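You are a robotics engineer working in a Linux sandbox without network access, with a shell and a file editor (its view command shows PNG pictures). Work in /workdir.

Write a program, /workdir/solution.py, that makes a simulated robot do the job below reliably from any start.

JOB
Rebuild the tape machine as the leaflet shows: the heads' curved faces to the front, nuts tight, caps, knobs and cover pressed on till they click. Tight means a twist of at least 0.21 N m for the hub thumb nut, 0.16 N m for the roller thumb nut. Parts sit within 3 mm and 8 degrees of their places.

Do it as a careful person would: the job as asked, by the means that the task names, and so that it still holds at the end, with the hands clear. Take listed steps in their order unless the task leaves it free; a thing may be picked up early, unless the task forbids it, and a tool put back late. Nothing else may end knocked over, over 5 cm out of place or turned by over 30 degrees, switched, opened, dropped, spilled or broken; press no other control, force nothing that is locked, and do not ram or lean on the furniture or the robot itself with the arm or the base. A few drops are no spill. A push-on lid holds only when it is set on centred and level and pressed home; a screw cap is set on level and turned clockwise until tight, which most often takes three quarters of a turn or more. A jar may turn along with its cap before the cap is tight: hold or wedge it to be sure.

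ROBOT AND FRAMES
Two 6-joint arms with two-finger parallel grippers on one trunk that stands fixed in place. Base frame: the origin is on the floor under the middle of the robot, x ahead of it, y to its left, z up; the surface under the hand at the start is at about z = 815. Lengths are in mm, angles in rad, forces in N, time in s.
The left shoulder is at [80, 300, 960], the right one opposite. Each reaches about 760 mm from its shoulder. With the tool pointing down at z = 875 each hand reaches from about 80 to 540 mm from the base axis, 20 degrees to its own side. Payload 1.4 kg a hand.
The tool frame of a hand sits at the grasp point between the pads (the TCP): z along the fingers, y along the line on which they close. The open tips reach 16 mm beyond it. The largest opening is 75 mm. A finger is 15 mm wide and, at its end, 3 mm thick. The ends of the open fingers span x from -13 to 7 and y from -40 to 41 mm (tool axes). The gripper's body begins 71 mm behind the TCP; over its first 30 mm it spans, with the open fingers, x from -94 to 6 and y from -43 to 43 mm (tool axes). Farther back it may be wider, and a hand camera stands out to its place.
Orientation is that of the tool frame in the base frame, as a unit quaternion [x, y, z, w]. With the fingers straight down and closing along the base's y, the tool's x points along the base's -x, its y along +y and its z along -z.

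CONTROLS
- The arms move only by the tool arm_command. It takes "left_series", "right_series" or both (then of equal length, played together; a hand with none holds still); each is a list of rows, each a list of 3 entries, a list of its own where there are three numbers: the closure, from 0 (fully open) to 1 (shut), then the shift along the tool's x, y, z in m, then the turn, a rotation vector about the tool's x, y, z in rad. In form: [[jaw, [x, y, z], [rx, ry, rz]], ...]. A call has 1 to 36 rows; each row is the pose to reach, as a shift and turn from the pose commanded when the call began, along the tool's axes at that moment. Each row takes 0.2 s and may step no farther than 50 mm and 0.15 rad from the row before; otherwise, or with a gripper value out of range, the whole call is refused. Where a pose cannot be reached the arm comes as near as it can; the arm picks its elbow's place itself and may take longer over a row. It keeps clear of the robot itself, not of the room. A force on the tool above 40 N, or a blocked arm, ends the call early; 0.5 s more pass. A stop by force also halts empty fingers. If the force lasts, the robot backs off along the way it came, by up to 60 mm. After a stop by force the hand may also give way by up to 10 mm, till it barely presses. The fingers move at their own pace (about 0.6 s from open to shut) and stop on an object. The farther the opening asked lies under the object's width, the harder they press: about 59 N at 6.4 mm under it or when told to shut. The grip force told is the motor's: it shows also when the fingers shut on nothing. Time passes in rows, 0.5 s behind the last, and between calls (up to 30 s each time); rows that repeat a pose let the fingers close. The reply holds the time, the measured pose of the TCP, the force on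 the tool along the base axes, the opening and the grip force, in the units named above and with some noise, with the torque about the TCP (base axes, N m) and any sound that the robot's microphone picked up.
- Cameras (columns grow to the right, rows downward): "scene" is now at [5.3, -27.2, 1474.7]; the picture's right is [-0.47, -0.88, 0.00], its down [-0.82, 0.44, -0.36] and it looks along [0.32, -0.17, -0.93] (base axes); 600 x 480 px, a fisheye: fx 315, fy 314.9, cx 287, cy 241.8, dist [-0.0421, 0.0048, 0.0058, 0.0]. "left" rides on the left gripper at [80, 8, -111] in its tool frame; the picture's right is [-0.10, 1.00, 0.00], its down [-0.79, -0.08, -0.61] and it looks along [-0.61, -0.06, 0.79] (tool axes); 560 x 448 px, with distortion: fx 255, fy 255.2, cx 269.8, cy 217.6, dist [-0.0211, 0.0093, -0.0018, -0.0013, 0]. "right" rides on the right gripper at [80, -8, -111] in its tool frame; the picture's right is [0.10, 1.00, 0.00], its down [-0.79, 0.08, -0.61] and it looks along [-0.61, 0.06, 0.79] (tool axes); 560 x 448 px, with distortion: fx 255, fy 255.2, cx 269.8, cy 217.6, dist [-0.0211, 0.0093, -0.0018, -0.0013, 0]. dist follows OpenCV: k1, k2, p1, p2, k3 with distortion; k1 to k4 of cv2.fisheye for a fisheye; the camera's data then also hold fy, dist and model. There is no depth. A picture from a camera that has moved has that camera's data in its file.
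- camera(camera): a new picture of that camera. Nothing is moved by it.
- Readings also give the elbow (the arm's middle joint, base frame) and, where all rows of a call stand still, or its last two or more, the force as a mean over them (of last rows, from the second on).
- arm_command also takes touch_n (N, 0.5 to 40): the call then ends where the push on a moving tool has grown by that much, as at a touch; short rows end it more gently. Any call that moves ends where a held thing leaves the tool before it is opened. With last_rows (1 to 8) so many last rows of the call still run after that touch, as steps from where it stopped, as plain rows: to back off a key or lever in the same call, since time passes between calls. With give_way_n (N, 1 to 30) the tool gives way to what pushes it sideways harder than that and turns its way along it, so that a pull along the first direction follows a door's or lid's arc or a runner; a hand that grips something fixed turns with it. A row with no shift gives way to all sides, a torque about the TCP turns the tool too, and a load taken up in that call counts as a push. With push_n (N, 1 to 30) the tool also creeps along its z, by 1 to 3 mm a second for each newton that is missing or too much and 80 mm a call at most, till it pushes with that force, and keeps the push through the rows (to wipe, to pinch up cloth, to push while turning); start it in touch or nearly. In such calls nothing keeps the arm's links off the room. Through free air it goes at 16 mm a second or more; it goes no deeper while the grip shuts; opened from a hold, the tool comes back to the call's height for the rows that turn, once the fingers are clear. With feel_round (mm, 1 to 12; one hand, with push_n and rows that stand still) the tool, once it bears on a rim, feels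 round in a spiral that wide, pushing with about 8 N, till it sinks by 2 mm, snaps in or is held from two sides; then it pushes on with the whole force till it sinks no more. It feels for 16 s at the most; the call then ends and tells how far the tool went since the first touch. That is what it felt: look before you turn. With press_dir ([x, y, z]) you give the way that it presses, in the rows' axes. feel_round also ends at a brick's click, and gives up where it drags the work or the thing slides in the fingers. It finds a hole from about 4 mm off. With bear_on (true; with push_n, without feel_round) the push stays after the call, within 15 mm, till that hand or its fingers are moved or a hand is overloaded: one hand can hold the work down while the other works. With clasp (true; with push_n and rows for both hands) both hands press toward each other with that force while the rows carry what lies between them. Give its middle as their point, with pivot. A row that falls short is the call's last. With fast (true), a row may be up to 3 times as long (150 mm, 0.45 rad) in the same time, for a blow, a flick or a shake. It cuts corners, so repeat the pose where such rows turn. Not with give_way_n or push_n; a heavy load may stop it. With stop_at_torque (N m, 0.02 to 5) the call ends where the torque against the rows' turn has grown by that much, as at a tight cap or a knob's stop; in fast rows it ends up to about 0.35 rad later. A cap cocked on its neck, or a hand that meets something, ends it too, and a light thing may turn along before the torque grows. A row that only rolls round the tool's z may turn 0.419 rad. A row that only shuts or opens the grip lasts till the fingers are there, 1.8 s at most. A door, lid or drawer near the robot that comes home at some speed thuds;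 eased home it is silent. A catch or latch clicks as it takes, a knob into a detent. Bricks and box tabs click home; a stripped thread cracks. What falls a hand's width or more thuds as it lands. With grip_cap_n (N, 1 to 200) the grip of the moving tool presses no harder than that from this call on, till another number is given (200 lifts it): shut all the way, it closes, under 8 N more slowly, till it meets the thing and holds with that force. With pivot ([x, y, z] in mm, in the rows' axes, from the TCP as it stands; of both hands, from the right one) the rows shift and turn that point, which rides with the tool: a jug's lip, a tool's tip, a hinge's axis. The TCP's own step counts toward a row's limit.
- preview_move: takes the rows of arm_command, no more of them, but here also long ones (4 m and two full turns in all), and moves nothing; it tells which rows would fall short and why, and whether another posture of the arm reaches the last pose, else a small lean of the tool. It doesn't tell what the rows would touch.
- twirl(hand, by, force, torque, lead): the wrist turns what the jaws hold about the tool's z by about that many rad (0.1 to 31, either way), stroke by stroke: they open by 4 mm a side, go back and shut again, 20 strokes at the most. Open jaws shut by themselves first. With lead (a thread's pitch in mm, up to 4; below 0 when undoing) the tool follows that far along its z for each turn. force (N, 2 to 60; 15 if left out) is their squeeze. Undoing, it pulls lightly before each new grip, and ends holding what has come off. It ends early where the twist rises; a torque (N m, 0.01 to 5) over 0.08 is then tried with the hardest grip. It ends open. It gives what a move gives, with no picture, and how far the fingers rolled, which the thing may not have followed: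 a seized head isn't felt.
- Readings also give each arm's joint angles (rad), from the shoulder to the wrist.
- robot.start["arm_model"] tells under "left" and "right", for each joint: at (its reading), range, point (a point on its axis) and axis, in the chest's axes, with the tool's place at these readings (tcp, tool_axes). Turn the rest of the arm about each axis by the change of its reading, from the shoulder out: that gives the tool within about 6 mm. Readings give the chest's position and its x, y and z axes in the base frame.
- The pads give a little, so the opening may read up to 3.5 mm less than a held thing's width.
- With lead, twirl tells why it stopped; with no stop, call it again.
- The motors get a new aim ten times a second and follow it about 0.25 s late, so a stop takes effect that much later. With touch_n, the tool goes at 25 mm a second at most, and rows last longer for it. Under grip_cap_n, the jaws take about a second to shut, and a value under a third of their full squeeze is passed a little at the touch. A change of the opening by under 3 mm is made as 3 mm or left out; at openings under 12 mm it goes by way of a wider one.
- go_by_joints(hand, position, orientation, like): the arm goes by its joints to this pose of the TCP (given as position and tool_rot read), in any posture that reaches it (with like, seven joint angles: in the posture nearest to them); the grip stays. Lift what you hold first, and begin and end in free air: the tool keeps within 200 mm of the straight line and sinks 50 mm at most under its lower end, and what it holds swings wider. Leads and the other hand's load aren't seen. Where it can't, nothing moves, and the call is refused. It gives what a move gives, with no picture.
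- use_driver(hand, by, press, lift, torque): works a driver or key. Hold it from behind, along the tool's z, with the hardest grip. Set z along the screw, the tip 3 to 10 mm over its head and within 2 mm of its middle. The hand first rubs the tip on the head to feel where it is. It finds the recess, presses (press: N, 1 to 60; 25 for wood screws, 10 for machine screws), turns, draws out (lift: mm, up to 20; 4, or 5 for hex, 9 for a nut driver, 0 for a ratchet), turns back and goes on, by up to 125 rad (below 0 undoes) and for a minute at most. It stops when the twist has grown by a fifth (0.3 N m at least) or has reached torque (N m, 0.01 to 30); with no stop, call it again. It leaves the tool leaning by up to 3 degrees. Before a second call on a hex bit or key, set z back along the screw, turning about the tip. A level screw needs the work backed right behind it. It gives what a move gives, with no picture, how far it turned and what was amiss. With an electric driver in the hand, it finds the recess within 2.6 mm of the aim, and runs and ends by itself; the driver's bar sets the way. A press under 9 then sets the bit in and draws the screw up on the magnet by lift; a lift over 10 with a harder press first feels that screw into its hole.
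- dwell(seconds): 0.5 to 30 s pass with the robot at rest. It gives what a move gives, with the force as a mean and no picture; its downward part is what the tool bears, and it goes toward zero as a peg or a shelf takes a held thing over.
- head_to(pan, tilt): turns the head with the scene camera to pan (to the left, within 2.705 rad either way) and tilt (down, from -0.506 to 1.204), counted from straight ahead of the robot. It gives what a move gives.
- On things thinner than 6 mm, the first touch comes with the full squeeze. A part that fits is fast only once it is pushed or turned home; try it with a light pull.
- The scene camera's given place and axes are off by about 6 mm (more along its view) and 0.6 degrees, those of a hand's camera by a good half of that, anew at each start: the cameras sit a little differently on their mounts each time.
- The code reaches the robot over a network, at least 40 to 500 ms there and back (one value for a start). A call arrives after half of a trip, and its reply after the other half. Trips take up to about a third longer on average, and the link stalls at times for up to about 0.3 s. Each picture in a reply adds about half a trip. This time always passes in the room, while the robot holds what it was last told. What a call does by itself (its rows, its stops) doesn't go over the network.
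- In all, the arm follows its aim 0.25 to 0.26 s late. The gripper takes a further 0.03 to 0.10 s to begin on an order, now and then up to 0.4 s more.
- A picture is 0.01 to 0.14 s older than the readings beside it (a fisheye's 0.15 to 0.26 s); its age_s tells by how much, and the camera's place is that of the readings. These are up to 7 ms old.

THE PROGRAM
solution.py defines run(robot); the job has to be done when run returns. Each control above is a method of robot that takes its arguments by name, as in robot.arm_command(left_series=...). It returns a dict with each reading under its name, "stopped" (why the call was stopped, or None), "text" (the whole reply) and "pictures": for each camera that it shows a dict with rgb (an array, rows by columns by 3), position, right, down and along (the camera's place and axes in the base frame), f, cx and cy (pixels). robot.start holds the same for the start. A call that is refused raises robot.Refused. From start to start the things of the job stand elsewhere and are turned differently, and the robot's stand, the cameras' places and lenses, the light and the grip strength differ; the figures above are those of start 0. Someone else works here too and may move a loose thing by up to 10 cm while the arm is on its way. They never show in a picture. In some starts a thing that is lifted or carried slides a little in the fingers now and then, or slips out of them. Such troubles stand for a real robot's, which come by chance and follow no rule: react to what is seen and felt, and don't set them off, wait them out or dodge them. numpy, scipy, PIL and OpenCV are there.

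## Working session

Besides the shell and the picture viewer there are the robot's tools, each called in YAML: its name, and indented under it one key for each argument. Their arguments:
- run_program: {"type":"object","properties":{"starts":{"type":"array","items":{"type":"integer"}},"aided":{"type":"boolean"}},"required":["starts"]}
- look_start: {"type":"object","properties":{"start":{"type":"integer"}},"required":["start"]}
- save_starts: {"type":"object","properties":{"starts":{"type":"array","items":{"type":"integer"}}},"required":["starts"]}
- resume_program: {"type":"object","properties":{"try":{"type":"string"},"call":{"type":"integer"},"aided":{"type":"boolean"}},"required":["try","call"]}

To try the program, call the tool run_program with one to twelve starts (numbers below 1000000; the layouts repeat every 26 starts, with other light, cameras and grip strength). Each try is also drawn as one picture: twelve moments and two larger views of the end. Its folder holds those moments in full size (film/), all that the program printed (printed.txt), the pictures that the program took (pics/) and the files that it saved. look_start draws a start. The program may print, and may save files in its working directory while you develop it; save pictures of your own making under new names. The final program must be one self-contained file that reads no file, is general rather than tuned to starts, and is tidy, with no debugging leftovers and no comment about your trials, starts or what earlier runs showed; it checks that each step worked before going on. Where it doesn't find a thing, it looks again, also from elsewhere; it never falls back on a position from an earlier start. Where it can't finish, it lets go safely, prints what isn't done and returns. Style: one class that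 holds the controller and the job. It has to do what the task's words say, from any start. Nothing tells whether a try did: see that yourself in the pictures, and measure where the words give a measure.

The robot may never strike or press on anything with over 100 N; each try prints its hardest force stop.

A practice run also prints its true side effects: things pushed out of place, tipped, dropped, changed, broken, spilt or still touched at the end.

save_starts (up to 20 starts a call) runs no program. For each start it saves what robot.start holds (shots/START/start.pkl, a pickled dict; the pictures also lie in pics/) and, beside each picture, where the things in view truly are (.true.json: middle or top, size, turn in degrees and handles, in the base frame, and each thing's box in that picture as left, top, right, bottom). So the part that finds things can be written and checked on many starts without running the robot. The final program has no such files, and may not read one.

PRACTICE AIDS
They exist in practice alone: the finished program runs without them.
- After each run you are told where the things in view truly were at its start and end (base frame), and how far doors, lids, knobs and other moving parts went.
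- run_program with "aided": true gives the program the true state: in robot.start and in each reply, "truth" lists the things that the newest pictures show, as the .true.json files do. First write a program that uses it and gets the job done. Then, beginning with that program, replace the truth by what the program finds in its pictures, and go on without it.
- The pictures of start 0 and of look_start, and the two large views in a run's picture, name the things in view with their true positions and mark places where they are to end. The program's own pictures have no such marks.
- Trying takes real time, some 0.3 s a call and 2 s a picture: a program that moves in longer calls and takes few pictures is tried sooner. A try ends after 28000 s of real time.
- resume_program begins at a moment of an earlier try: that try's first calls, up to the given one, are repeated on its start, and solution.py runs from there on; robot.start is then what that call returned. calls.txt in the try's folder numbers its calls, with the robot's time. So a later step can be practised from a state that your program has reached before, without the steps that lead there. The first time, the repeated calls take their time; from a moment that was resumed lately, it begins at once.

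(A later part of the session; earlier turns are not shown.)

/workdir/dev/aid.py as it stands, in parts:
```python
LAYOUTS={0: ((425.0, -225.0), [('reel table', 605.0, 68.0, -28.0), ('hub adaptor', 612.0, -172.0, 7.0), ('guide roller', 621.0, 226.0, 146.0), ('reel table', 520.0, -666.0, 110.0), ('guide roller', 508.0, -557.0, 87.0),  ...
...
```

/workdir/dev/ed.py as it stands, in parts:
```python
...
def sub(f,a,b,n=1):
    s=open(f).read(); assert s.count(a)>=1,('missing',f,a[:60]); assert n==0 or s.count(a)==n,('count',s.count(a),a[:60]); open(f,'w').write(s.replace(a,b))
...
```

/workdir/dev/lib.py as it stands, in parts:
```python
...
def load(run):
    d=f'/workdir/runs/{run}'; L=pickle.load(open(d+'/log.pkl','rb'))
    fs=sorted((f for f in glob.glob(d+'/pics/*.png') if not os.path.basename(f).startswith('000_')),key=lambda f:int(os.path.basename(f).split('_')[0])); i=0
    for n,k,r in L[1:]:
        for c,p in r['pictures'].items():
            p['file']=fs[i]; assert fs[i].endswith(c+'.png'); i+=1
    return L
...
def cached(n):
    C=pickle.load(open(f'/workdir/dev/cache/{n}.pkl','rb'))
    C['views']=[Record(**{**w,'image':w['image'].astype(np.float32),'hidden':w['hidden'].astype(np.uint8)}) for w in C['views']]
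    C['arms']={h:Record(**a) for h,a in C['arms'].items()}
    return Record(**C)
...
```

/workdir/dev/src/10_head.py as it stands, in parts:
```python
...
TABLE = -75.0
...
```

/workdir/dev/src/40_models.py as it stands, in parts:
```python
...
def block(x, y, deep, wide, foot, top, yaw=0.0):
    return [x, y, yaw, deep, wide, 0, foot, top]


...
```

```bash
cd /workdir/dev; cat aid.py | cut -c1-220; cat e7.py; cat harness.py; cat build.py; cat o.sh; cat ed.py; cat lib.py
```

```text
LAYOUTS={0: ((425.0, -225.0), [('reel table', 605.0, 68.0, -28.0), ('hub adaptor', 612.0, -172.0, 7.0), ('guide roller', 621.0, 226.0, 146.0), ('reel table', 520.0, -666.0, 110.0), ('guide roller', 508.0, -557.0, 87.0), 
def aided_setup(J,robot):
    T=robot.start['truth']
    n=max(LAYOUTS,key=lambda n:sum(any(t['name']==u[0] and abs(t['centre'][0]-u[1])+abs(t['centre'][1]-u[2])<4 for u in LAYOUTS[n][1]) for t in T))
    d,T=LAYOUTS[n]; d=(d[0]-1,d[1]-3); J.true_deck=np.r_[d,815.]; say('layout',n,d)
    for name,x,y,yaw in T:
        F=pose((x-d[0],y-d[1],TABLE),about(2,np.radians(yaw+90)))
        if name in KINDS: J.parts.append(new_part(KINDS[name],F))
        if name=='leaflet':
            for k in range(5):
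                c=F[:3,3]+F[:3,0]*(k*12.); J.fixtures.append(block(*c[:2],96-k*12,210,TABLE,TABLE+53*(k+1),heading_of(F)))
def truth_of(J,robot,name,near):
    c=[t for t in robot.last.get('truth',[]) if t['name']==name]
    if not c: return None
    t=min(c,key=lambda t:np.linalg.norm(t['centre']-J.true_deck-near))
    return (np.array(t['centre'])-J.true_deck-(0,0,KINDS[name].height/2)-near),t['yaw'],t['tilt']
def warm_up(J,a):
    f=carried(a.base,a.foot[None])[0]; az=np.arctan2(-f[1],-f[0]); dist=np.hypot(*f[:2])
    for (r,sw,z,pitch,turn) in [(min(dist,480),az,150,.3,0),(min(dist-30,440),az,120,.1,-.7*a.side),(min(dist-60,400),az,120,-0.1,.7*a.side)]:
        p=np.r_[f[:2]+r*np.array([np.cos(sw),np.sin(sw)]),z]
        for k in range(10):
            q=angles_for(a,pose(p,tool_axes(sw+turn,pitch+k*.06)))
            if joint_room(a,q)>0.03: break
        J.move_joints(a,q); v=J.look(a); say(a.hand,v.fit and (v.fit.hits,v.fit.seen),len(a.finger_sightings))
def extra(r): return ' | '.join(l for l in r['text'].split('\n') if not any(l.startswith(p) for p in('time','left_','right_','chest','head pan','truth','left joints','right joints')))[:200]
ONLY=('pinch roller','roller thumb nut','reel table','hub adaptor','hub thumb nut')
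def refind(J,robot,p):
    for a in J.arms.values(): J.park(a)
    b=carried(J.deck,p.pose[None,:3,3])[0]
    J.look_with_head(np.arctan2(b[1],b[0]),1.0)
    c=[t for t in robot.last.get('truth',[]) if t['name']==p.kind.name and t['centre'][2]<790]
    if not c: return False
    t=min(c,key=lambda t:np.linalg.norm(t['centre']-b)); p.pose=pose((*(t['centre']-J.true_deck)[:2],TABLE),about(2,np.radians(t['yaw']+90))); say('  refound',p.pose[:2,3]); return True
def one(J,robot,name,seat):
    p=min([p for p in J.parts if p.kind.name==name and not p.seated],key=lambda p:np.linalg.norm(p.pose[:3,3]-seat[:3,3]))
    for attempt in range(4):
        pl=J.plan_move(p,seat); say('==',name,robot.t,len(robot.log),pl.direct,pl.pick and (pl.pick.arm.hand,round(pl.pick.cost,1),round(pl.cost,1),'pitch',np.arctan2(-pl.pick.hold[2,0],-pl.pick.hold[2,2]).round(2)))
        if not pl.pick: return False
        a=pl.pick.arm; J.use(a); a.jaw=pl.pick.opening; J.travel(a,pose(pl.pick.out)@p.pose@pl.pick.hold); J.look(a)
        t=truth_of(J,robot,name,p.pose[:3,3])
        if t is not None and np.linalg.norm(t[0][:2])>8: refind(J,robot,p); continue
        old=p.pose; J.pick_up(p,pl.pick); hold=inverse(p.in_hand)
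        if a.opening<5:
            p.in_hand=a.load=None; J.set_jaw(a,pl.pick.opening); refind(J,robot,p); continue
        H=entry_height(seat) if pl.direct else 4
        S=J.best_seating(a,pl.pick.hold,pl.pick.width,p.kind,seat,J.solids()).frame if pl.direct else pl.frame
        J.travel(a,raised(S@hold,H+10))
        if a.opening<5: say('DROPPED'); p.in_hand=a.load=None; J.parts.remove(p); return False
        if pl.direct:
            aim=J.thread_on(a,S)
            if p.kind.fit!='screw': J.slide_down(a,S,aim)
        else: J.shift(a,raised(S,-2)@hold)
        J.let_go(a,p,raised(S,(J.held_pose(a)-S)[2,3]) if pl.direct and p.kind.fit!='loose' else S); p.seated=pl.direct; p.moves+=1
        old=p.pose; v=J.look(a); f=J.measure(v,p,2); p.pose=old if pl.direct else p.pose; say('  after',f.values[:3],f.hits,f.seen,truth_of(J,robot,name,S[:3,3]))
        if pl.direct and p.kind.fit=='screw': J.tighten(p,S); J.look(J.working); say('  tightened',truth_of(J,robot,name,S[:3,3]))
        if pl.direct and p.kind.fit=='click': J.press_home(p,S); p.pose=S; J.look(J.working); say('  pressed',truth_of(J,robot,name,S[:3,3]))
        if pl.direct: return True
def experiment(robot):
    J=TapeMachineJob(robot)
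    def after_tight(a,arc,at,S,p):
        for k in range(16):
            if k%4==0: J.look(a); say('  truth',truth_of(J,robot,p.kind.name,S[:3,3]),'hand',np.degrees(heading_of(J.tool(a))).round(1))
            if at>len(arc)-3: J.follow(a,a.angles[None]); J.set_jaw(a,p.kind.grip+10); J.follow(a,angles_for(a,arc[::-1]),28); J.set_jaw(a,0); at=0; say('  regrip')
            at+=2; r=J.follow(a,angles_for(a,arc[at:at+1]),28); say('  more',J.twist_felt(a,S).round(2),'lag',wrap(heading_of(a.reading)-heading_of(a.aim)).round(3),extra(r))
    J.after_tight=after_tight
    for a in J.arms.values(): J.move_joints(a,J.parking_angles(a))
    J.find_deck(); aided_setup(J,robot)
    for a in J.arms.values(): warm_up(J,a); J.park(a)
    bad=[]
    for step in LEAFLET_STEPS:
        for name,place,z in step:
            if ONLY and (name not in ONLY or place==SPINDLES[1]): continue
            if any(np.hypot(*np.subtract(place,b))<(50 if name=='head cover' else 5) for b in bad): continue
            if not one(J,robot,name,pose((*place,z))): bad.append(place)
    for a in J.arms.values(): J.park(a)
    J.look_with_head(np.arctan2(*J.deck[1::-1,3]),1.0)

# ===== practice harness (not part of the final program) =====
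import pickle, time, traceback
np.set_printoptions(precision=2, suppress=True, linewidth=200)
class Logged:
    def __init__(s, robot):
        s.r, s.start, s.Refused, s.log, s.t = robot, robot.start, robot.Refused, [], 0
        s.real={}; s.t0=time.time(); s.add('start', {}, robot.start)
    def add(s, n, k, r):
        r = dict(r); r['pictures'] = {c: {**p, 'rgb': None} for c, p in r.get('pictures', {}).items()}
        s.t = r.get('time', s.t); s.last = r
        s.log.append((n, k, r))
    def __getattr__(s, n):
        def f(**k):
            t=time.time(); r = getattr(s.r, n)(**k); s.real[n]=s.real.get(n,0)+time.time()-t; s.add(n, k, r); return r
        return f
    def save(s):
        pickle.dump(s.log, open('log.pkl', 'wb')); pickle.dump(_views, open('views.pkl', 'wb'))
_out = []; _views = {}
def _recorded(method):
    def f(J, *a, **k):
        v = method(J, *a, **k); arm = v.arm; v.call = len(J.robot.log) - 1
        _views[v.call] = dict({k: x for k, x in vars(v).items() if k not in ('image', 'hidden', 'arm', 'fit', 'tones')}, hand=arm and arm.hand,
            opening=arm and arm.opening, load=arm and arm.load and (arm.load.kind.name, arm.load.in_hand), deck=J.deck,
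            parts=[(p.kind.name, p.pose.copy(), p.seated) for p in J.parts if p.in_hand is None and p.kind])
        return v
    return f
TapeMachineJob.look = _recorded(TapeMachineJob.look)
TapeMachineJob.look_with_head = _recorded(TapeMachineJob.look_with_head)
def say(*a):
    _out.append(' '.join(str(x) for x in a))
def run(robot):
    lg = Logged(robot)
    try:
        experiment(lg)
    except Exception:
        say(traceback.format_exc()); print(traceback.format_exc()[-400:])
    finally:
        say('REAL',round(time.time()-lg.t0),{k:round(v) for k,v in lg.real.items()},'cpu',round(time.process_time()),'sim',lg.t); lg.save(); open('out.txt', 'w').write('\n'.join(_out) + '\n')
import sys,glob,os
d=os.path.dirname(os.path.abspath(__file__))
def source(): return ''.join(open(f).read() for f in sorted(glob.glob(d+'/src/*.py')))
if __name__=='__main__':
    s=source()
    if len(sys.argv)==1: s=''.join(l for l in s.splitlines(True) if '#DBG' not in l)
    if len(sys.argv)>1: s+=open(d+'/harness.py').read()+''.join(open(f).read() for f in sys.argv[1:])
    compile(s,'solution.py','exec'); open(d+'/../solution.py','w').write(s)
#!/bin/bash
# o.sh RUN [grep -v pattern]
grep -v "${2:-settle}" /workdir/runs/$1/out.txt | tr -s ' ' | sed 's/np.float64//g; s/array//g; s/\[ /[/g; s/ \]/]/g' | cut -c1-${3:-230}
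"""tiny edit helpers: from ed import *"""
def sub(f,a,b,n=1):
    s=open(f).read(); assert s.count(a)>=1,('missing',f,a[:60]); assert n==0 or s.count(a)==n,('count',s.count(a),a[:60]); open(f,'w').write(s.replace(a,b))
def span(f,a,z,b):
    s=open(f).read(); i=s.index(a); j=s.index(z,i+1) if z else len(s); open(f,'w').write(s[:i]+b+s[j:])
"""offline: the program's code, plus replay of logged runs"""
import build,pickle,glob,json,os
def say(*a): pass
exec(compile(build.source(),'src','exec'))
np.set_printoptions(precision=2,suppress=True,linewidth=200)
def save(n,rgb): cv2.imwrite(n,np.ascontiguousarray(np.clip(rgb,0,255).astype(np.uint8)[...,::-1]))
def load(run):
    d=f'/workdir/runs/{run}'; L=pickle.load(open(d+'/log.pkl','rb'))
    fs=sorted((f for f in glob.glob(d+'/pics/*.png') if not os.path.basename(f).startswith('000_')),key=lambda f:int(os.path.basename(f).split('_')[0])); i=0
    for n,k,r in L[1:]:
        for c,p in r['pictures'].items():
            p['file']=fs[i]; assert fs[i].endswith(c+'.png'); i+=1
    return L
def rgb(p): return cv2.imread(p['file'])[...,::-1]
class Refused(Exception): pass
class Replay:
    Refused=Refused
    def __init__(s,run): s.L=load(run); s.start=s.L[0][2]; s.i=0; s.t=0; s.log=[]
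    def __getattr__(s,n):
        def f(**k):
            s.i+=1
            if s.i>=len(s.L): raise EOFError
            m,kk,r=s.L[s.i]
            if m!=n: raise EOFError(f'diverged at {s.i}: {m} vs {n}')
            s.t=r.get('time',s.t); s.last=r
            return {**r,'pictures':{c:{**p,'rgb':rgb(p)} for c,p in r['pictures'].items()}}
        return f
def grid(ims,cols):
    H=max(i.shape[0] for i in ims);W=max(i.shape[1] for i in ims)
    M=np.zeros((-(-len(ims)//cols)*H,cols*W,3),np.uint8)
    for k,i in enumerate(ims): M[k//cols*H:k//cols*H+i.shape[0],k%cols*W:k%cols*W+i.shape[1]]=np.clip(i,0,255)
    return M
def cached(n):
    C=pickle.load(open(f'/workdir/dev/cache/{n}.pkl','rb'))
    C['views']=[Record(**{**w,'image':w['image'].astype(np.float32),'hidden':w['hidden'].astype(np.uint8)}) for w in C['views']]
    C['arms']={h:Record(**a) for h,a in C['arms'].items()}
    return Record(**C)
def crop(v,p,half_mm,size=200,rot=None):
    """crop round a 3D point"""
    c=project(v,np.array([p],float))[0]; dist=np.linalg.norm(v.pose[:3,3]-p); s=half_mm/dist*v.focal[0]/(size/2)
    if rot is None: rot=not v.fisheye
    g=(np.arange(size)-size/2+.5)*s*(-1 if rot else 1)
    m=np.stack(np.broadcast_arrays(c[0]+g[None],c[1]+g[:,None]),-1).astype(np.float32)
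    im=cv2.remap(v.image,m[...,0],m[...,1],cv2.INTER_CUBIC)
    return im,(lambda q:(project(v,q)-c)/s*(-1 if rot else 1)+size/2-.5)
def run_views(run):
    L=load(run); V={}
    for i,w in pickle.load(open(f'/workdir/runs/{run}/views.pkl','rb')).items():
        v=Record(**w); p,=L[i][2]['pictures'].values(); v.image=rgb(p).astype(np.float32); v.truth=L[i][2].get('truth'); v.arm=None
        v.hidden=outlines(v,[carried(v.tool,b) for b in gripper_bodies(v.opening)],3) if v.hand else np.zeros(v.image.shape[:2],np.uint8); V[i]=v
    return V
def overlay(v,kind,F,half=None,size=200,label='',more=()):
    im,f=crop(v,F[:3,3]+kind.height/2*UP,half or kind.radius*1.3+8,size); im=np.ascontiguousarray(np.clip(im,0,255).astype(np.uint8))
    for G,col in ((F,(255,0,255)),*((G,(0,255,0)) for G in more)):
        for p in f(carried(G,part_edges(kind,(inverse(G)@v.pose)[:3,3])[:,:3])): cv2.circle(im,(int(round(p[0])),int(round(p[1]))),0,col,1)
    cv2.putText(im,str(label),(2,11),0,.38,(255,255,0),1); return im
```

```bash
cd /workdir; ls runs | tr '\n' ' '; echo; for d in runs/022_*; do echo $d $(tail -1 $d/out.txt); done; ls runs/022_start12 runs/022_start12/pics | head -30; du -sh runs; df -h /workdir | tail -1; sed -n 1,12p runs/022_start12/calls.txt | cut -c1-200
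```

```text
003_start1 004_start0 005_start0 006_start0 007_start0 007_start1 007_start10 007_start11 007_start2 007_start3 007_start4 007_start5 007_start6 007_start7 007_start8 007_start9 008_start2 008_start28 009_start2 010_start12 010_start13 010_start14 010_start15 010_start16 010_start17 010_start18 010_start19 010_start20 010_start21 010_start22 010_start23 011_start0 011_start1 011_start10 011_start11 011_start2 011_start3 011_start4 011_start5 011_start6 011_start7 011_start8 011_start9 012_start12 012_start18 013_start2 014_start9 015_start12 015_start13 016_start12 017_start12 017_start13 018_start12 018_start13 019_start12 019_start13 019_start14 019_start15 020_start12 020_start13 020_start14 020_start15 021_start12 021_start13 021_start15 021_start16 022_start12 022_start13 022_start15 022_start16 
runs/022_start12 REAL 1760 {'arm_command': 1679, 'head_to': 4, 'dwell': 3, 'camera': 62} cpu 13 sim 847.7
runs/022_start13 REAL 504 {'arm_command': 468, 'head_to': 2, 'dwell': 1, 'camera': 19} cpu 13 sim 262.0
runs/022_start15 REAL 448 {'arm_command': 416, 'head_to': 2, 'dwell': 1, 'camera': 18} cpu 11 sim 256.0
runs/022_start16 REAL 1736 {'arm_command': 1674, 'head_to': 3, 'dwell': 2, 'camera': 44} cpu 14 sim 833.7
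runs/022_start12:
calls.txt
film
film.png
log.pkl
out.txt
pics
printed.txt
solution.py
views.pkl

runs/022_start12/pics:
000_left.json
000_left.png
000_right.json
000_right.png
000_scene.json
000_scene.png
006_scene.json
006_scene.png
009_left.json
009_left.png
011_left.json
011_left.png
014_left.json
014_left.png
018_right.json
018_right.png
021_right.json
021_right.png
925M	runs
/dev/vda        252G  2.9G   79G   4% /
1 3.2 s arm_command
2 6.7 s arm_command
3 8.4 s head_to
4 9.9 s dwell
5 10.3 s camera
6 16.5 s arm_command
7 16.9 s camera
8 19.8 s arm_command
9 20.2 s camera
10 23.7 s arm_command
11 24.1 s camera
12 29.0 s arm_command
```

```bash
cd /workdir/dev; cat simplan.py; cat t37.py; python3 - <<'E'
from lib import *
L=load('022_start12')
for n,k,r in L[200:203]:
    print(n,{a:(len(b) if isinstance(b,list) else b) for a,b in k.items()}); print(r['text'][:1500]); print(list(r.keys()))
E
```

```text
from lib import *
import sys,time
def setup(n):
    C=pickle.load(open(f'cache/{n}.pkl','rb')); C.pop('views'); C=Record(**C)
    J=TapeMachineJob.__new__(TapeMachineJob)
    J.arms={h:Record(**a) for h,a in C.arms.items()}
    for a in J.arms.values(): a.limits[0,2]=STRAIGHTEST_ELBOW
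    J.fixtures=machine_solids()+[block(0,0,2000,2000,TABLE-100,TABLE),block(-C.deck[0],-C.deck[1],147,420,-17,40)]
    J.parts=[]
    for t in C.truth:
        F=pose(np.r_[t['centre'][:2],TABLE],about(2,np.radians(t['yaw']+90)))
        if t['name'] in KINDS: J.parts.append(Record(kind=KINDS[t['name']],pose=F,in_hand=None,seated=False))
        if t['name']=='leaflet':
            for k in range(5):
                c=F[:3,3]+F[:3,0]*(k*12.); J.fixtures.append(block(*c[:2],96-k*12,210,TABLE,TABLE+53*(k+1),heading_of(F)))
    return J
if __name__=='__main__':
  for n in map(int,sys.argv[1:]):
    J=setup(n); t0=time.time(); out=[]; relays=0
    for step in LEAFLET_STEPS:
        for name,place,z in step:
            seat=pose((*place,z)); c=[p for p in J.parts if p.kind.name==name and not p.seated]
            if not c: continue
            p=min(c,key=lambda p:np.linalg.norm(p.pose[:3,3]-seat[:3,3]))
            for k in range(3):
                t1=time.time(); p.moves=k; pl=J.plan_move(p,seat)
                if pl.pick is None: out.append(f'FAIL {name} {p.pose[:2,3].astype(int)} {time.time()-t1:.0f}s'); break
                if pl.pick.cost>9 or k==1 and not pl.direct or pl.direct and pl.cost-pl.pick.cost>6: out.append(f'{name} {p.pose[:2,3].astype(int)} c{pl.pick.cost:.0f}/{pl.cost:.0f} {time.time()-t1:.0f}s')
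                if pl.direct: break
                relays+=1; p.pose=pl.frame
            p.pose=seat; p.seated=True
    print(n,f'{time.time()-t0:.0f}s relays {relays}:','; '.join(out),flush=True)
# world model on cached surveys
from lib import *
import sys,time,collections
def setup(n):
    C=cached(n); J=TapeMachineJob.__new__(TapeMachineJob); J.arms=C.arms; J.parts=[]; J.spots=None; J.working=None
    J.deck=pose(C.deck); J.fixtures=machine_solids()+[block(0,0,2000,2000,TABLE-100,TABLE)]; J.table=J.fixtures[-1]; J.fixtures.append(block(-C.deck[0],-C.deck[1],163,420,-37,40))
    for a in J.arms.values(): a.angles=J.parking_angles(a); a.offset=np.eye(4); a.limits[0,2]=STRAIGHTEST_ELBOW; a.viewpoints=None
    J.park=lambda a:None; J.locate=lambda v,s:None; it=iter(C.views[:3]); J.look_with_head=lambda p,t:next(it)
    J.survey_with_head(); return J,C
def report(J,C):
    T=[t for t in C.truth if t['name'] in KINDS]; out=[]; used=set()
    for t in T:
        d,j=min((np.linalg.norm(p.pose[:2,3]-t['centre'][:2]),j) for j,p in enumerate(J.parts)); p=J.parts[j]
        if d>25: out.append(f"MISS {t['name']}{t['centre'][:2].astype(int)}"); continue
        used.add(j)
        if p.kind.name!=t['name']: out.append(f"{t['name']}->{p.kind.name}")
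        elif d>9 or p.kind.box and abs(wrap((heading_of(p.pose)-np.radians(t['yaw']+90))*(1+(t['name']=='head cover'))))>.3: out.append(f"off {t['name']} {d:.0f}")
    out+=[f'EXTRA {p.kind.name}{p.pose[:2,3].astype(int)}' for j,p in enumerate(J.parts) if j not in used]
    return '; '.join(out).replace('thumb ','').replace('  ',' ')[:330]
if __name__=='__main__':
  for n in map(int,sys.argv[1:]):
    t0=time.time(); J,C=setup(n); L=[t for t in C.truth if t['name']=='leaflet']; lf=[s for s in J.fixtures if s[4]==210][:1]
    s=f"{n} {time.time()-t0:.0f}s table {np.array(J.table[:5]).round(0).astype(int)} leaf {(np.array(lf[0][:3])-np.r_[L[0]['centre'][:2],np.radians(L[0]['yaw']+90)]).round(2) if L and lf else len(lf)} spools {len([s for s in J.fixtures if s[5]>50])} | {report(J,C)}"
    for v in C.views[3:]:
        if not v.fisheye:
            a=J.arms[v.camera]; a.angles=v.angles; v.arm=a; J.observe(v)
    print(s,'\n    ==>',report(J,C),flush=True)
arm_command {'left_series': 11}
time: 483.4
left_position: [473.7, 42.1, 887.9]
left_tool_rot: [0.279, 0.888, -0.135, 0.339]
left_contact_force: [0.5, -0.6, 0.2]
left_moment: [0.02, 0.08, -0.01]
left_gripper_width: 36.0
left_grip_force: 59.2
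left_joint angles: [0.525, 0.426, 0.0, 1.819, 0.157, 1.463, -0.042]
left_elbow: [171.8, 234.9, 1200.0]
right_position: [89.4, -548.4, 995.6]
right_tool_rot: [0.665, 0.747, 0.001, -0.002]
right_contact_force: [-0.8, 0.6, -0.8]
right_moment: [0.01, 0.03, 0.0]
right_gripper_width: 33.2
right_grip_force: 0.1
right_joint angles: [-1.452, 0.087, 0.0, 1.674, 1.384, 1.573, 0.002]
right_elbow: [64.9, -343.0, 1223.0]
left joints allow a turn about the tool's z of: [2.094, -2.094]
chest position: [-0.0, -0.1, 960.2]
chest axes: [[1.0, 0.0, 0.0], [0.0, 1.0, 0.0], [0.0, 0.0, 1.0]]
head pan, tilt: [0.002, 0.949]
['stopped', 'text', 'time', 'left_position', 'left_tool_rot', 'left_contact_force', 'left_moment', 'left_gripper_width', 'left_grip_force', 'left_joint angles', 'left_elbow', 'right_position', 'right_tool_rot', 'right_contact_force', 'right_moment', 'right_gripper_width', 'right_grip_force', 'right_joint angles', 'right_elbow', "left joints allow a turn about the tool's z of", 'chest position', 'chest axes', 'head pan, tilt', 'truth', 'pictures']
arm_command {'left_series': 1}
time: 484.5
left_position: [469.0, 44.9, 888.3]
left_tool_rot: [0.28, 0.894, -0.132, 0.325]
left_contact_force: [-0.7, 0.5, -2.3]
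left_moment: [-0.01, -0.02, -0.04]
left_gripper_width: 36.0
left_grip_force: 59.6
left_joint angles: [0.524, 0.422, 0.0, 1.805, 0.202, 1.463, -0.042]
left_elbow: [171.2, 236.2, 1200.9]
right_position: [89.4, -548.4, 995.6]
right_tool_rot: [0.665, 0.747, 0.001, -0.002]
right_contact_force: [0.5, -0.4, 0.9]
right_moment: [0.01, 0.01, 0.02]
right_gripper_width: 33.2
right_grip_force: 0.0
right_joint angles: [-1.452, 0.087, 0.0, 1.674, 1.384, 1.573, 0.002]
right_elbow: [64.9, -343.0, 1223.0]
left joints allow a turn about the tool's z of: [2.094, -2.094]
chest position: [-0.0, -0.1, 960.2]
chest axes: [[1.0, 0.0, 0.0], [0.0, 1.0, 0.0], [0.0, 0.0, 1.0]]
head pan, tilt: [0.002, 0.949]
['stopped', 'text', 'time', 'left_position', 'left_tool_rot', 'left_contact_force', 'left_moment', 'left_gripper_width', 'left_grip_force', 'left_joint angles', 'left_elbow', 'right_position', 'right_tool_rot', 'right_contact_force', 'right_moment', 'right_gripper_width', 'right_grip_force', 'right_joint angles', 'right_elbow', "left joints allow a turn about the tool's z of", 'chest position', 'chest axes', 'head pan, tilt', 'truth', 'pictures']
arm_command {'left_series': 11}
time: 487.6
left_position: [472.3, 42.9, 887.9]
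left_tool_rot: [0.278, 0.889, -0.134, 0.337]
left_contact_force: [0.4, -0.2, 1.4]
left_moment: [0.0, 0.03, -0.01]
left_gripper_width: 36.0
left_grip_force: 59.5
left_joint angles: [0.524, 0.422, 0.0, 1.822, 0.161, 1.464, -0.04]
left_elbow: [171.2, 236.2, 1200.9]
right_position: [89.4, -548.4, 995.6]
right_tool_rot: [0.665, 0.747, 0.001, -0.002]
right_contact_force: [-0.2, -0.8, -0.1]
right_moment: [0.0, 0.0, 0.03]
right_gripper_width: 33.2
right_grip_force: 0.1
right_joint angles: [-1.452, 0.087, 0.0, 1.674, 1.384, 1.573, 0.002]
right_elbow: [65.0, -342.0, 1223.1]
left joints allow a turn about the tool's z of: [2.094, -2.094]
chest position: [-0.0, -0.1, 960.2]
chest axes: [[1.0, 0.0, 0.0], [0.0, 1.0, 0.0], [0.0, 0.0, 1.0]]
head pan, tilt: [0.002, 0.949]
['stopped', 'text', 'time', 'left_position', 'left_tool_rot', 'left_contact_force', 'left_moment', 'left_gripper_width', 'left_grip_force', 'left_joint angles', 'left_elbow', 'right_position', 'right_tool_rot', 'right_contact_force', 'right_moment', 'right_gripper_width', 'right_grip_force', 'right_joint angles', 'right_elbow', "left joints allow a turn about the tool's z of", 'chest position', 'chest axes', 'head pan, tilt', 'truth', 'pictures']
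```

```bash
cd /workdir/dev; for r in 020_start12 020_start13 020_start14 020_start15 021_start12 021_start13 021_start15 021_start16 022_start12 022_start16; do echo $r $(grep ' IN ' ../runs/$r/out.txt | sed 's/.*top //' | cut -c1-4 | tr '\n' ' '); done; ./o.sh 022_start13 'settle\|turn\|more\|home\|truth' 170 | tail -42
```

```text
020_start12
020_start13
020_start14
020_start15
021_start12 -2.8 -1.2 2.06 2.61 1.08
021_start13 -1.5 -4.6 None 1.39 1.34
021_start15 -0.6 -1.0 0.99 1.35 1.26
021_start16 -1.5 -0.5 -0.3 1.15 0.36
022_start12 -2.5 -2.1 -0.1 -0.9 -0.8
022_start16 -2.3 -0.4 -2.7 -0.6 -1.2
 peck [-0.25 -0.75] [0.07 -0.63 -4.17] [2.2 2.5 1.4]
 peck [-1. 0.75] [-0.97 1.11 -4.03] [1.9 2.9 1.9]
 peck [-0.25 -1.5] [-2.27 -1.3 -4.12] [-0.4 -0.5 0.9]
 held 47 (248, 270) [0.58 0.09 -0.33] [-0.1 0.1 0. -0.5] 88 114 
 peck [0. -1.75] [1.57 0.06 -3.98] [1.3 1.9 1.8]
 peck [0. -1.75] [-0.01 -1.74 -4.22] [1.4 1.3 1.4]
 peck [-0.75 -0.25] [0.1 0.83 -4.45] [0.5 0.8 1.3]
 peck [-1. -0.5] [-1.9 -1.1 -4.23] [1.3 1.7 1.7]
 peck [-1. -0.25] [-0.26 0.6 -4.34] [2. 1.3 0.5]
 peck [-1. 2.5] [-0.82 2.7 -6.72] [0.3 1.7 0.3]
 IN pinch roller sight [-0.12 0.5] across [-0.99 -0.13] landed [-0.82 2.7 -6.72] top -4.299336806537838
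 measure 77 True [-2.21 -1.02 0.01 -0. -0.] 30 99
 after [-2.21 -1.02 0.01] 30 99 (([1., 1., 20.]), 172.0, 0)
== roller thumb nut 163.0 78 True ('right', (0.0), (0.0), 'pitch', (0.1))
 measure 81 False [-0.36 -0.33 -0.44 0. -0.] 58 64
 measure 84 False [-0.38 0.46 0.72 0. 0.01] 60 64
 down [0.37 1.09 -0.96]
 grip 24.6 26.0 [0.06 0.79 0.05]
 held 87 (168, 190) [0.08 -0.43 0.07] [0. -0.1 0. 0.] 59 64 
 peck [-2.53 1.95] [-3.04 0.93 6.69] [0.6 0.2 9.7]
 held 94 (173, 190) [-0.01 -0.08 -0.01] [-0.1 -0.1 -0. 0.] 57 64 
 peck [-2.53 1.95] [-2.29 1.98 7.19] [-0.2 -1.2 8.8]
 held 101 (176, 193) [0.08 -0.02 0.12] [-0.1 -0. 0. 0.1] 51 64 
 peck [-2.53 1.95] [-2.7 1.53 7.3] [-0.7 -1.1 10.2]
 held 108 (178, 195) [0.25 -0.16 -0.04] [-0.2 -0.1 -0. -0.1] 53 64 
 peck [-2.53 1.95] [-2.97 1.25 7.7] [-0.7 -0.6 11.8]
 held 115 (174, 191) [0.3 -0.19 0.01] [-0.1 -0.1 -0. -0.1] 53 64 
 peck [-2.53 1.95] [-3.26 1.35 7.47] [0.3 1.2 12.5]
Traceback (most recent call last):
 File "solution.py", line 1632, in run
 experiment(lg)
 ~~~~~~~~~~^^^^
 File "solution.py", line 1710, in experiment
 if not one(J,robot,name,pose((*place,z))): bad.append(place)
 ~~~^^^^^^^^^^^^^^^^^^^^^^^^^^^^^^^
 File "solution.py", line 1686, in one
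 aim=J.thread_on(a,S)
 File "solution.py", line 1468, in thread_on
 raise Trouble("the part did not go onto its post")
<run_path>.Trouble: the part did not go onto its post

REAL 504 {'arm_command': 468, 'head_to': 2, 'dwell': 1, 'camera': 19} cpu 13 sim 262.0
```

```bash
cd /workdir/dev; ./o.sh 022_start13 'settle\|turn\|more\|truth' 170 | head -22; echo; ./o.sh 022_start15 'settle\|turn\|more\|truth' 170 | head -40; cat ov.py
```

```text
layout 13 (424.0, 122.0)
left (392, 399) 1
left (373, 375) 2
left (403, 403) 3
right (410, 436) 1
right (297, 309) 2
right (214, 220) 3
== pinch roller 38.6 20 True ('right', (5.5), (6.4), 'pitch', (0.0))
 measure 24 False [0. 0. 0. 0. 0.] 0 0
 measure 27 False [0. 0. 0. 0. 0.] 0 0
 down [-0.34 -0.92 -3.26]
 grip 33.9 36.0 [0.02 1.54 1.35]
 held 31 (255, 267) [1.85 1.95 -3.29] [0. 13.3 -0. -0.6] 90 114 SHIFTED
 peck [-3.17 -0.46] [-2.77 -0.61 -3.91] [0.1 0.8 1.7]
 peck [0. 0.] [0.33 1.92 -3.93] [1.8 1.4 1.5]
 peck [0. 0.] [-0.07 0.42 -4.54] [-2.6 -2.5 0.3]
 peck [0.25 -0.75] [1.21 -0.97 -4.25] [2. 2.4 2.1]
 peck [-0.25 -0.75] [0.07 -0.63 -4.17] [2.2 2.5 1.4]
 peck [-1. 0.75] [-0.97 1.11 -4.03] [1.9 2.9 1.9]
 peck [-0.25 -1.5] [-2.27 -1.3 -4.12] [-0.4 -0.5 0.9]
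 held 47 (248, 270) [0.58 0.09 -0.33] [-0.1 0.1 0. -0.5] 88 114 
 peck [0. -1.75] [1.57 0.06 -3.98] [1.3 1.9 1.8]

layout 15 (424.0, 22.0)
left (366, 371) 1
left (338, 340) 2
left (393, 394) 3
right (375, 378) 1
right (322, 325) 2
right (375, 387) 3
== pinch roller 43.1 20 True ('left', (4.6), (5.7), 'pitch', (-0.1))
 measure 24 False [0.8 -0.45 -0.02 0. 0.] 6 12
 measure 30 False [0. 0. 0. 0. 0.] 0 0
 down [0.03 2.4 -2.25]
 grip 34.7 36.0 [-0.55 0.89 -0.76]
 held 34 (131, 134) [-1.21 0.37 -0.53] [0.1 -0.3 -0. -0.1] 47 114 
 peck [1.93 -2.55] [2.42 -3.03 -3.7] [2.2 -1.7 1.8]
 peck [0. 0.] [0.21 -0.23 -3.74] [-0.6 1.6 0.6]
 peck [-0.75 0.] [-0.02 0.43 -3.73] [0.7 -0.2 1.8]
 peck [-1. -0.5] [-1.11 -0.27 -3.73] [-0.5 1.2 0.2]
 peck [1.25 0.5] [0.43 0.72 -3.82] [-0.6 2.2 -1.2]
 peck [1.5 0.25] [1.8 0.78 -3.65] [-3.2 5. -0.1]
 peck [-0.5 -1.25] [-0.18 -1.15 -3.97] [-2.4 3.8 -0.3]
 held 50 (135, 141) [0.33 -0.04 0.05] [0.1 -0.5 0. -0.1] 45 114 
 peck [1.5 -0.5] [2.01 -0.59 -3.78] [0.3 -1.8 0.6]
 peck [-1.75 -1.] [-0.82 -1.22 -3.75] [-2.1 3.7 -1.]
 peck [-1.25 0.75] [-0.73 0.86 -4.1] [-3.5 5.5 0.3]
 peck [-2.25 -0.75] [-1.62 -0.01 -4.21] [-6.4 10. -0.8]
 peck [1. 1.75] [0.6 0.58 -4.12] [-1.2 0.8 0.9]
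 peck [-2.25 -1.25] [-1.57 -1.2 -3.83] [-2.5 3.6 -1.1]
 peck [1. 2.] [0.42 1.82 -3.88] [-2.9 4.2 -0.2]
 held 67 (135, 140) [0.95 -0.29 0.17] [0.2 0.2 -0. -0.2] 44 114 
 peck [1. -1.25] [1.16 -2.01 -3.75] [1.2 -2. 1.5]
 peck [2.25 1.75] [1.94 0.99 -3.59] [0.1 0.9 0.4]
 peck [-2.75 -1.] [-2.72 -0.49 -3.66] [-1. 1.3 0.7]
 peck [1. -0.75] [1.45 -0.78 -3.53] [-0.5 0.2 2.]
 peck [-1.75 1.5] [-0.54 0.79 -3.75] [-1.6 2.1 0.9]
 peck [2. 2.25] [1.17 1.94 -3.65] [-0.3 0.9 0.1]
 peck [-2.25 -2.25] [-1.93 -1.65 -3.9] [0. 0.7 0.8]
 held 84 (134, 139) [0.68 -0.21 0.] [0.3 0.1 -0. -0.2] 47 114 
 peck [3.25 1.25] [3.08 0.21 -3.69] [-0.4 1.1 0.1]
 peck [-2. 1.25] [-1.62 1.05 -3.6] [3.2 -4.3 1.9]
 peck [-0.5 -2.5] [-0.29 -2.45 -3.8] [-0.2 -0.5 1.4]
"""ov.py RUN call.. : crops round the held part / the part nearest the tool, with the model as believed before that picture"""
from lib import *
import sys
ims=[]
for a in sys.argv[1:]:
    if '_' in a: V=run_views(a); continue
    v=V[int(a)]
    if v.load: n,F=v.load[0],v.tool@v.load[1]
    else: n,F,_=min(v.parts,key=lambda p:np.linalg.norm((p[1]-v.tool)[:3,3]))
    ims.append(overlay(v,KINDS[n],F,KINDS[n].radius*1.3+14,260,f'{a} {n} {v.located}'))
save('m.png',grid(ims,5))
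```

```bash
cd /workdir/dev; for r in 022_start12 022_start16; do ./o.sh $r 'settle\|turn\|more\|truth\|measure\|down\|grip\|arc' 110 | sed -n '8,200p' | cut -c1-100 | awk '{printf "%s |", $0} /after/{print ""}' | sed 's/peck \[[^]]*\] //g; s/\] \[[^]]*\] |/] |/g; s/sight.*top/top/' | cut -c1-900; done
```

```text
== pinch roller 45.7 20 True ('right', (6.2), (6.5), 'pitch', (-0.4)) | held 30 (230, 231) [-0.35 0.47 -1.69] [0.4 -1.1 -0. -1.8] 108 114  | [-2.95 1.34 -2.54] | [0.13 0.21 -2.67] | [-0.97 -0.96 -2.44] | [1.38 -0.09 -5.72] | IN pinch roller top -2.52296917874 | home [1.5 -0.49 19.81] | home [1.52 0.07 8.36] | home [1.57 0.52 0.14] | after [-0.35 0.22 -0.25] 99 100 (([1., 0., 0.]), -52.0, 0) |
== roller thumb nut 104.6 46 True ('right', (0.0), (0.0), 'pitch', (0.0)) | held 56 (245, 250) [3.31 -0.11 1.11] [-0. -0.1 -0. -0.4] 63 64  | [0.03 4.4 -2.19] | [1.48 0.02 -5.72] | IN roller thumb nut top -2.194058524 | after [-0.16 -0.11 -0.09] 59 64 None |
 tightened None |== reel table 382.8 157 True ('left', (0.3), (1.2), 'pitch', (0.3)) | held 169 (291, 317) [0.76 -0.96 0.06] [0.1 0.4 -0. -0.4] 133 140  | [1.77 1.61 -0.1] | [-0.22 1.02 -8.54] | IN reel table top -0.10392232687139 | home [-0.23 -0.21 32.88] | home [-0.82 -0.77 20.68] | home [-0.58 -1.03 9.39] | home [-0.31 -0.51 0.31] | after [0.32 0.77 -0.09] 111 139 (([1., 0., 0.]), 15.0, 0) |
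== hub adaptor 441.4 183 True ('left', (0.3), (2.3), 'pitch', (0.6)) | held 194 (315, 354) [4.47 -0.95 -0.16] [1.3 12.5 -0. -1.9] 123 202 SHIFTED | [5.38 1.38 -0.68] | [1.87 -0.97 -0.99] | [0.41 -0.1 -1.03] | [-3.14 1.52 -3.52] | IN hub adaptor top -0.93190047995050 | home [-2. 0.99 26.32] | home [-1.8 0.92 25.51] | home [-2.04 0.66 25.35] | home [-2.09 0.42 25.4] | home [-1.71 1.27 25.41] | home [-2.46 0.31 25.32] | home [-1.62 0.98 25.17] | home [-1.54 1.26 25.36] | home [-2.29 0.17 25.39] | home [-1.5 1.49 25.16] | home [-2.3 0.35 25.28] | home [-2.2 0.2 25.22] | home [-1.15 1.98 25.23] | after [-0.25 -0.25 -0.12] 165 198 (([1., 0., 0.]), -148.0, 0) |
== hub thumb nut 533.1 222 True ('left', (0.7), (1.2), 'pitch', (-0.3)) | held 234 (345, 347) [-0.99 -0.72 -0.17] [0.1 -0.2 0. 0.] 67 72  | [1.77 -3.21 -0.87] | [0.19 -0.73 -0.84] | [0.15 1.02 -5.25] | IN hub thumb nut top -0.8526911332 | after [-0.05 0.03 -0.05] 70 72 (([1., 0., 7.]), 22.0, 0) |
 tightened (([1., 0., 0.]), -9.0, 0) |REAL 1760 {'arm_command': 1679, 'head_to': 4, 'dwell': 3, 'camera': 62} cpu 13 sim 847.7 |
== pinch roller 39.0 20 True ('right', (0.2), (1.0), 'pitch', (0.0)) | held 30 (230, 237) [-0.1 0.71 -0.77] [-0.4 0.6 0. -0.6] 103 114  | [1.47 3.95 -2.34] | [0.34 0.14 -6.75] | IN pinch roller top -2.3393911148021 | home [0.8 0.54 20.3] | home [0.76 0.54 19.6] | home [1.19 -0.46 19.81] | home [0.74 1.19 8.19] | home [0.94 1.01 0.3] | after [0.26 -0.31 -0.3] 98 101 (([1., 0., 0.]), -150.0, 0) |
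== roller thumb nut 82.0 44 True ('right', (0.0), (0.0), 'pitch', (0.0)) | held 54 (237, 245) [-0.07 0.16 -0.45] [-0. 0. -0. -0.3] 61 64  | [0.47 2.74 -0.48] | [-1.11 0.33 -0.5] | [1.84 -0.56 -0.35] | [0.23 0.47 -4.28] | IN roller thumb nut top -0.4188693673 | after [-0.08 -0.05 0.02] 60 64 None |
 tightened None |== reel table 334.6 160 True ('left', (2.1), (9.8), 'pitch', (0.8)) | held 174 (259, 368) [1.3 0.53 0.42] [-0.5 0.2 -0. -0.7] 106 120  | [2.76 2.25 -1.58] | [1.09 0.34 -1.58] | [0.32 0.13 -1.76] | [-1.19 -0.33 -1.59] | [-0.87 0.73 -1.54] | [0.81 0.17 -1.79] | [1.15 -1.44 -2.22] | held 192 (256, 367) [0.39 -0.07 0.05] [-0.5 -1.1 -0. -0.2] 99 119  | [1.08 -0.81 -2.73] | [-0.01 -0.13 -2.21] | [-1.53 0.87 -2.09] | [-1.03 1.34 -2.22] | [1.3 -0.45 -3.3] | [1.28 -1.15 -5.7] | IN reel table top -2.751020262184806 | home [1.46 -1.83 37.55] | home [1.99 -1.3 25.72] | home [1.58 -1.89 14.73] | home [1.43 -1.9 3.79] | home [1.78 -2.09 2.22] | home [2.08 -1.69 2.13] | home [2.5 -1.53 2.06] | home [2.02 -2.26 1.27] | after [0.28 0.41 -0.93] 87 115 (([1., 0., 0.]), 73.0, 0) |
== hub adaptor 458.5 220 True ('right', (1.7), (3.6), 'pitch', (0.6)) | held 231 (97, 135) [-0.1 -0.26 -0.13] [0. 1.3 -0. 0.] 178 207  | [0.46 3.14 -0.64] | [1.08 -0.44 -4.09] | IN hub adaptor top -0.6366963686942 | home [1.32 -0.41 24.89] | home [0.79 0.74 15.87] | home [1.54 -0.28 8.2] | home [1.2 0.28 0.77] | after [-0.29 -0.42 -0.17] 159 198 (([0., 0., 0.]), -142.0, 0) |
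== hub thumb nut 505.7 244 True ('left', (1.6), (4.2), 'pitch', (0.6)) | held 256 (239, 321) [2.51 0.78 0.07] [-0.4 0.7 0. -1.5] 75 81  | [3.25 2.61 -1.24] | [1.25 0.52 -1.16] | [-0.47 0.97 -1.37] | [0.29 -1.01 -1.28] | [-0.87 -0.22 -1.17] | [0.92 -1.67 -5.41] | IN hub thumb nut top -1.229274173554 | after [-0.68 0.62 -0.58] 74 76 (([1., 0., 7.]), -105.0, 0) |
 tightened (([1., 0., 0.]), -123.0, 0) |REAL 1736 {'arm_command': 1674, 'head_to': 3, 'dwell': 2, 'camera': 44} cpu 14 sim 833.7 |
```

```bash
cd /workdir/dev; sed -i 's/147,420,-17,40/163,420,-37,40/' simplan.py; (OMP_NUM_THREADS=1 python3 simplan.py $(seq 0 11) > a.txt 2>&1 &) ; OMP_NUM_THREADS=1 python3 simplan.py $(seq 12 23) > b.txt 2>&1; sleep 20; cat a.txt b.txt | sed 's/thumb //g; s/  */ /g; s/ [0-9]s;/;/g' | cut -c1-330
```

```text
0 26s relays 0: 
Traceback (most recent call last):
 File "/workdir/dev/simplan.py", line 26, in <module>
 t1=time.time(); p.moves=k; pl=J.plan_move(p,seat)
 ~~~~~~~~~~~^^^^^^^^
 File "src", line 1297, in plan_move
 File "src", line 1270, in waiting_places
 File "src", line 1142, in on_table
AttributeError: 'TapeMachineJob' object has no attribute 'table'
```

```bash
cd /workdir/dev; python3 - <<'E'
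from ed import *
sub('simplan.py',"    J.parts=[]\n","    J.parts=[]; J.table=block(140,0,355,670,TABLE-100,TABLE)\n")
E
(OMP_NUM_THREADS=1 python3 simplan.py $(seq 0 11) > a.txt 2>&1 &) ; OMP_NUM_THREADS=1 timeout 560 python3 simplan.py $(seq 12 23) > b.txt 2>&1; cat a.txt b.txt | sed 's/thumb //g; s/  */ /g; s/ [0-9]*s;/;/g' | cut -c1-330
```

```text
0 27s relays 0: 
1 35s relays 2: 
2 45s relays 0: FAIL capstan sleeve [-155 142] 16s
3 29s relays 1: reel table [-23 492] c2/10 3s
4 26s relays 0: reel table [248 257] c1/9 0s
5 31s relays 0: 
6 42s relays 1: FAIL record head [-152 173] 10s
7 27s relays 0: 
8 25s relays 0: 
9 27s relays 1: guide roller [ 205 -216] c4/11; FAIL reel table [167 -43] 1s
10 48s relays 1: FAIL guide roller [-144 -11] 16s
11 32s relays 1: pinch roller [175 -56] c14/22; reel table [185 60] c9/9 2s
12 28s relays 0: 
13 37s relays 1: 
14 29s relays 1: 
15 37s relays 0: 
16 43s relays 3: reel table [203 322] c3/11 2s
17 26s relays 0: reel table [182 133] c9/9 1s
18 22s relays 0: 
19 25s relays 0: reel table [174 161] c11/11; FAIL reel table [ 181 -152] 1s
20 65s relays 2: 
21 44s relays 1: capstan sleeve [-130 33] c11/18; hub nut [176 169] c10/10 2s
22 26s relays 0: 
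23 27s relays 0: pinch roller [ 185 -489] c1/9; FAIL guide roller [272 331]; FAIL reel table [187 19] 1s
```

```bash
cd /workdir/dev; python3 - <<'E'
from lib import *
exec(open('aid.py').read().split('\n')[0])
print({n:tuple(int(x) for x in LAYOUTS[n][0]) for n in LAYOUTS})
for n,ps in {2:[(-155,142)],6:[(-152,173)],10:[(-144,-11)],9:[(167,-43)],19:[(181,-152),(174,161)],23:[(272,331),(187,19)],11:[(175,-56),(185,60)],21:[(-130,33)]}.items():
    d=np.array(LAYOUTS[n][0])
    for p in ps:
        b=d+p; print(n,p,b,[int(np.hypot(b[0]-60,b[1]-s)) for s in (300,-300)],[(t[0],t[3]) for t in LAYOUTS[n][1] if np.hypot(t[1]-b[0],t[2]-b[1])<9])
C=cached(9); a=C.arms['left']; print(a.links,a.shoulder,a.foot,a.hand_offset,a.limits)
E
```

```text
{0: (425, -225), 1: (475, -275), 2: (325, -125), 3: (525, 25), 4: (475, 75), 5: (425, 175), 6: (375, 25), 7: (475, -25), 8: (475, 25), 9: (525, -25), 10: (375, 75), 11: (425, 25), 12: (425, -75), 13: (425, 125), 14: (475, 25), 15: (425, 25), 16: (525, -125), 17: (475, 125), 18: (425, 75), 19: (475, 225), 20: (375, -25), 21: (425, -225), 22: (425, 75), 23: (525, 75)}
2 (-155, 142) [170.  17.] [303, 335] [('capstan sleeve', -9.0)]
6 (-152, 173) [223. 198.] [192, 523] [('record head', -98.0)]
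10 (-144, -11) [231.  64.] [291, 402] [('guide roller', -57.0)]
9 (167, -43) [692. -68.] [731, 673] [('reel table', 63.0)]
19 (181, -152) [656.  73.] [637, 703] [('reel table', 64.0)]
19 (174, 161) [649. 386.] [595, 904] [('reel table', -49.0)]
23 (272, 331) [797. 406.] [744, 1020] [('guide roller', -179.0)]
23 (187, 19) [712.  94.] [683, 761] [('reel table', 130.0)]
11 (175, -56) [600. -31.] [633, 603] [('pinch roller', 171.0)]
11 (185, 60) [610.  85.] [590, 671] [('reel table', -127.0)]
21 (-130, 33) [ 295. -192.] [545, 258] [('capstan sleeve', 80.0)]
[264.01 252.21  74.  ] 20.035218990567586 [ 60.1 299.9 960.2] [ 43.95   0.05 166.29] [[-3.02 -1.54 -0.21 -4.44 -1.54 -2.06]
 [ 2.58  2.06  2.81 -1.37  1.54  2.06]]
```

```bash
cd /workdir/dev; cp -r src src_v1; python3 - <<'E'
import pickle,glob,re,collections
C=collections.Counter()
for f in glob.glob('../runs/0[12][0-9]_*/log.pkl'):
    try: L=pickle.load(open(f,'rb'))
    except Exception: continue
    for n,k,r in L[1:]:
        if r.get('stopped'): C['STOP '+re.sub(r'-?\d+\.?\d*','#',r['stopped'])[:200]]+=1
        for l in r.get('text','').split('\n'):
            if l and not l.startswith(('time','left_','right_','chest','head pan','truth','left joints','right joints')) and n!='preview_move': C[re.sub(r'-?\d+\.?\d*','#',l)[:220]]+=1
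for k,v in C.most_common(24): print(v,k)
E
cat ../runs/022_start12/printed.txt | head; cat ../runs/022_start12/pics/009_left.json | head -c 700; python3 -c "
import pickle
s=pickle.load(open('/workdir/shots/12/start.pkl','rb')); print(s.keys()); print({k:(v if k!='rgb' else v.shape) for k,v in s['pictures']['scene'].items()})"
```

```text
1537 taken
283 stops so far: #, the hardest at # N
88 stops so far: #
35 right hand out of reach, approached as far as the arm can: row # (row #: joint # at its end (# is at the shoulder); short by # mm and # rad)
15 right hand out of reach, approached as far as the arm can: row # (row #: the arm would meet the robot's body; short by # mm and # rad)
11 left hand out of reach, approached as far as the arm can: row # (row #: the arm would meet the other arm; short by # mm and # rad)
10 left hand out of reach, approached as far as the arm can: row # (row #: joint # at its end (# is at the shoulder); short by # mm and # rad)
9 STOP stopped in row # (right hand): the torque grew by the amount asked; the commanded pose is now the measured one
9 stopped in row # (right hand): the torque grew by the amount asked; the commanded pose is now the measured one
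5 heard: snap
4 STOP stopped in row # (left hand): the torque grew by the amount asked; the commanded pose is now the measured one
4 stopped in row # (left hand): the torque grew by the amount asked; the commanded pose is now the measured one
4 right hand out of reach, approached as far as the arm can: row # (row #: the arm can't take that pose from this posture; short by # mm and # rad)
3 the left tool went since the first touch: [#, #, #]
3 left hand out of reach, approached as far as the arm can: row # (row #: the arm would meet the robot's body; short by # mm and # rad)
2 STOP stopped in row # (right hand): the arm was blocked (hand on something outside); the commanded pose is now the measured one
2 stopped in row # (right hand): the arm was blocked (hand on something outside); the commanded pose is now the measured one
2 STOP stopped in row # (left hand): the force on the tool passed its limit at # N (the readings are from after the stop); the commanded pose is now the measured one
2 stopped in row # (left hand): the force on the tool passed its limit at # N (the readings are from after the stop); the commanded pose is now the measured one
2 STOP stopped in row # (right hand): the force on the tool passed its limit at # N (the readings are from after the stop); the commanded pose is now the measured one
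2 stopped in row # (right hand): the force on the tool passed its limit at # N (the readings are from after the stop); the commanded pose is now the measured one
2 STOP stopped in row # (right hand): the held thing left the tool; the commanded pose is now the measured one
2 stopped in row # (right hand): the held thing left the tool; the commanded pose is now the measured one
2 heard: thud
{"position": [323.0, 40.3, 1047.7], "right": [0.7792, 0.6262, 0.026], "down": [0.3419, -0.4595, 0.8197], "along": [0.5253, -0.6299, -0.5721], "f": 255.0, "cx": 269.8, "cy": 217.6, "fy": 255.2, "dist": [-0.0211, 0.0093, -0.0018, -0.0013, 0], "model": "radial", "age_s": 0.048}dict_keys(['stopped', 'text', 'time', 'left_position', 'left_tool_rot', 'left_contact_force', 'left_moment', 'left_gripper_width', 'left_grip_force', 'left_joint angles', 'left_elbow', 'right_position', 'right_tool_rot', 'right_contact_force', 'right_moment', 'right_gripper_width', 'right_grip_force', 'right_joint angles', 'right_elbow', 'chest position', 'chest axes', 'head pan, tilt', 'pictures', 'arm_model'])
{'position': array([   9.4,  -17.3, 1474.7]), 'right': array([-0.2979, -0.9546,  0.    ]), 'down': array([-0.8897,  0.2777, -0.3624]), 'along': array([ 0.3459, -0.108 , -0.932 ]), 'f': 315.0, 'cx': 287.0, 'cy': 241.8, 'fy': 314.9, 'dist': array([-0.0421,  0.0048,  0.0058,  0.    ]), 'model': 'fisheye', 'age_s': 0.209, 'rgb': (480, 600, 3)}
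```

```bash
cd /workdir/dev; python3 - <<'E'
import pickle,glob,re
for f in sorted(glob.glob('../runs/0[12][0-9]_*/log.pkl')):
    try: L=pickle.load(open(f,'rb'))
    except Exception: continue
    for i,(n,k,r) in enumerate(L):
        t=r.get('text','')
        if 'left the tool' in t or 'thud' in t:
            h='left' if 'left_series' in k else 'right'
            print(f,i,n,{a:(len(b) if isinstance(b,list) else b) for a,b in k.items()},r['stopped'],'thud' in t,L[i-1][2].get(h+'_position'),r[h+'_position'],L[i-1][2].get(h+'_gripper_width'),r[h+'_gripper_width'])
        if 'out of reach' in t and '022' in f: print(f[8:20],i,[l for l in t.split('\n') if 'out of reach' in l][0][45:200])
E
```

```text
../runs/019_start13/log.pkl 203 arm_command {'right_series': 25, 'stop_at_torque': 0.25} stopped in row 4 (right hand): the held thing left the tool; the commanded pose is now the measured one False [357.4, 23.5, 860.4] [353.0, 20.4, 860.5] 6.2 0.0
../runs/019_start13/log.pkl 342 arm_command {'right_series': 14} None True None [637.1, -242.7, 776.0] None 69.8
../runs/019_start13/log.pkl 386 arm_command {'right_series': 10} None True None [496.4, -251.6, 802.2] None 63.7
../runs/019_start15/log.pkl 148 arm_command {'right_series': 13} stopped in row 7 (right hand): the held thing left the tool; the commanded pose is now the measured one True [425.0, -347.4, 756.1] [430.6, -280.7, 895.9] 24.7 0.0
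```

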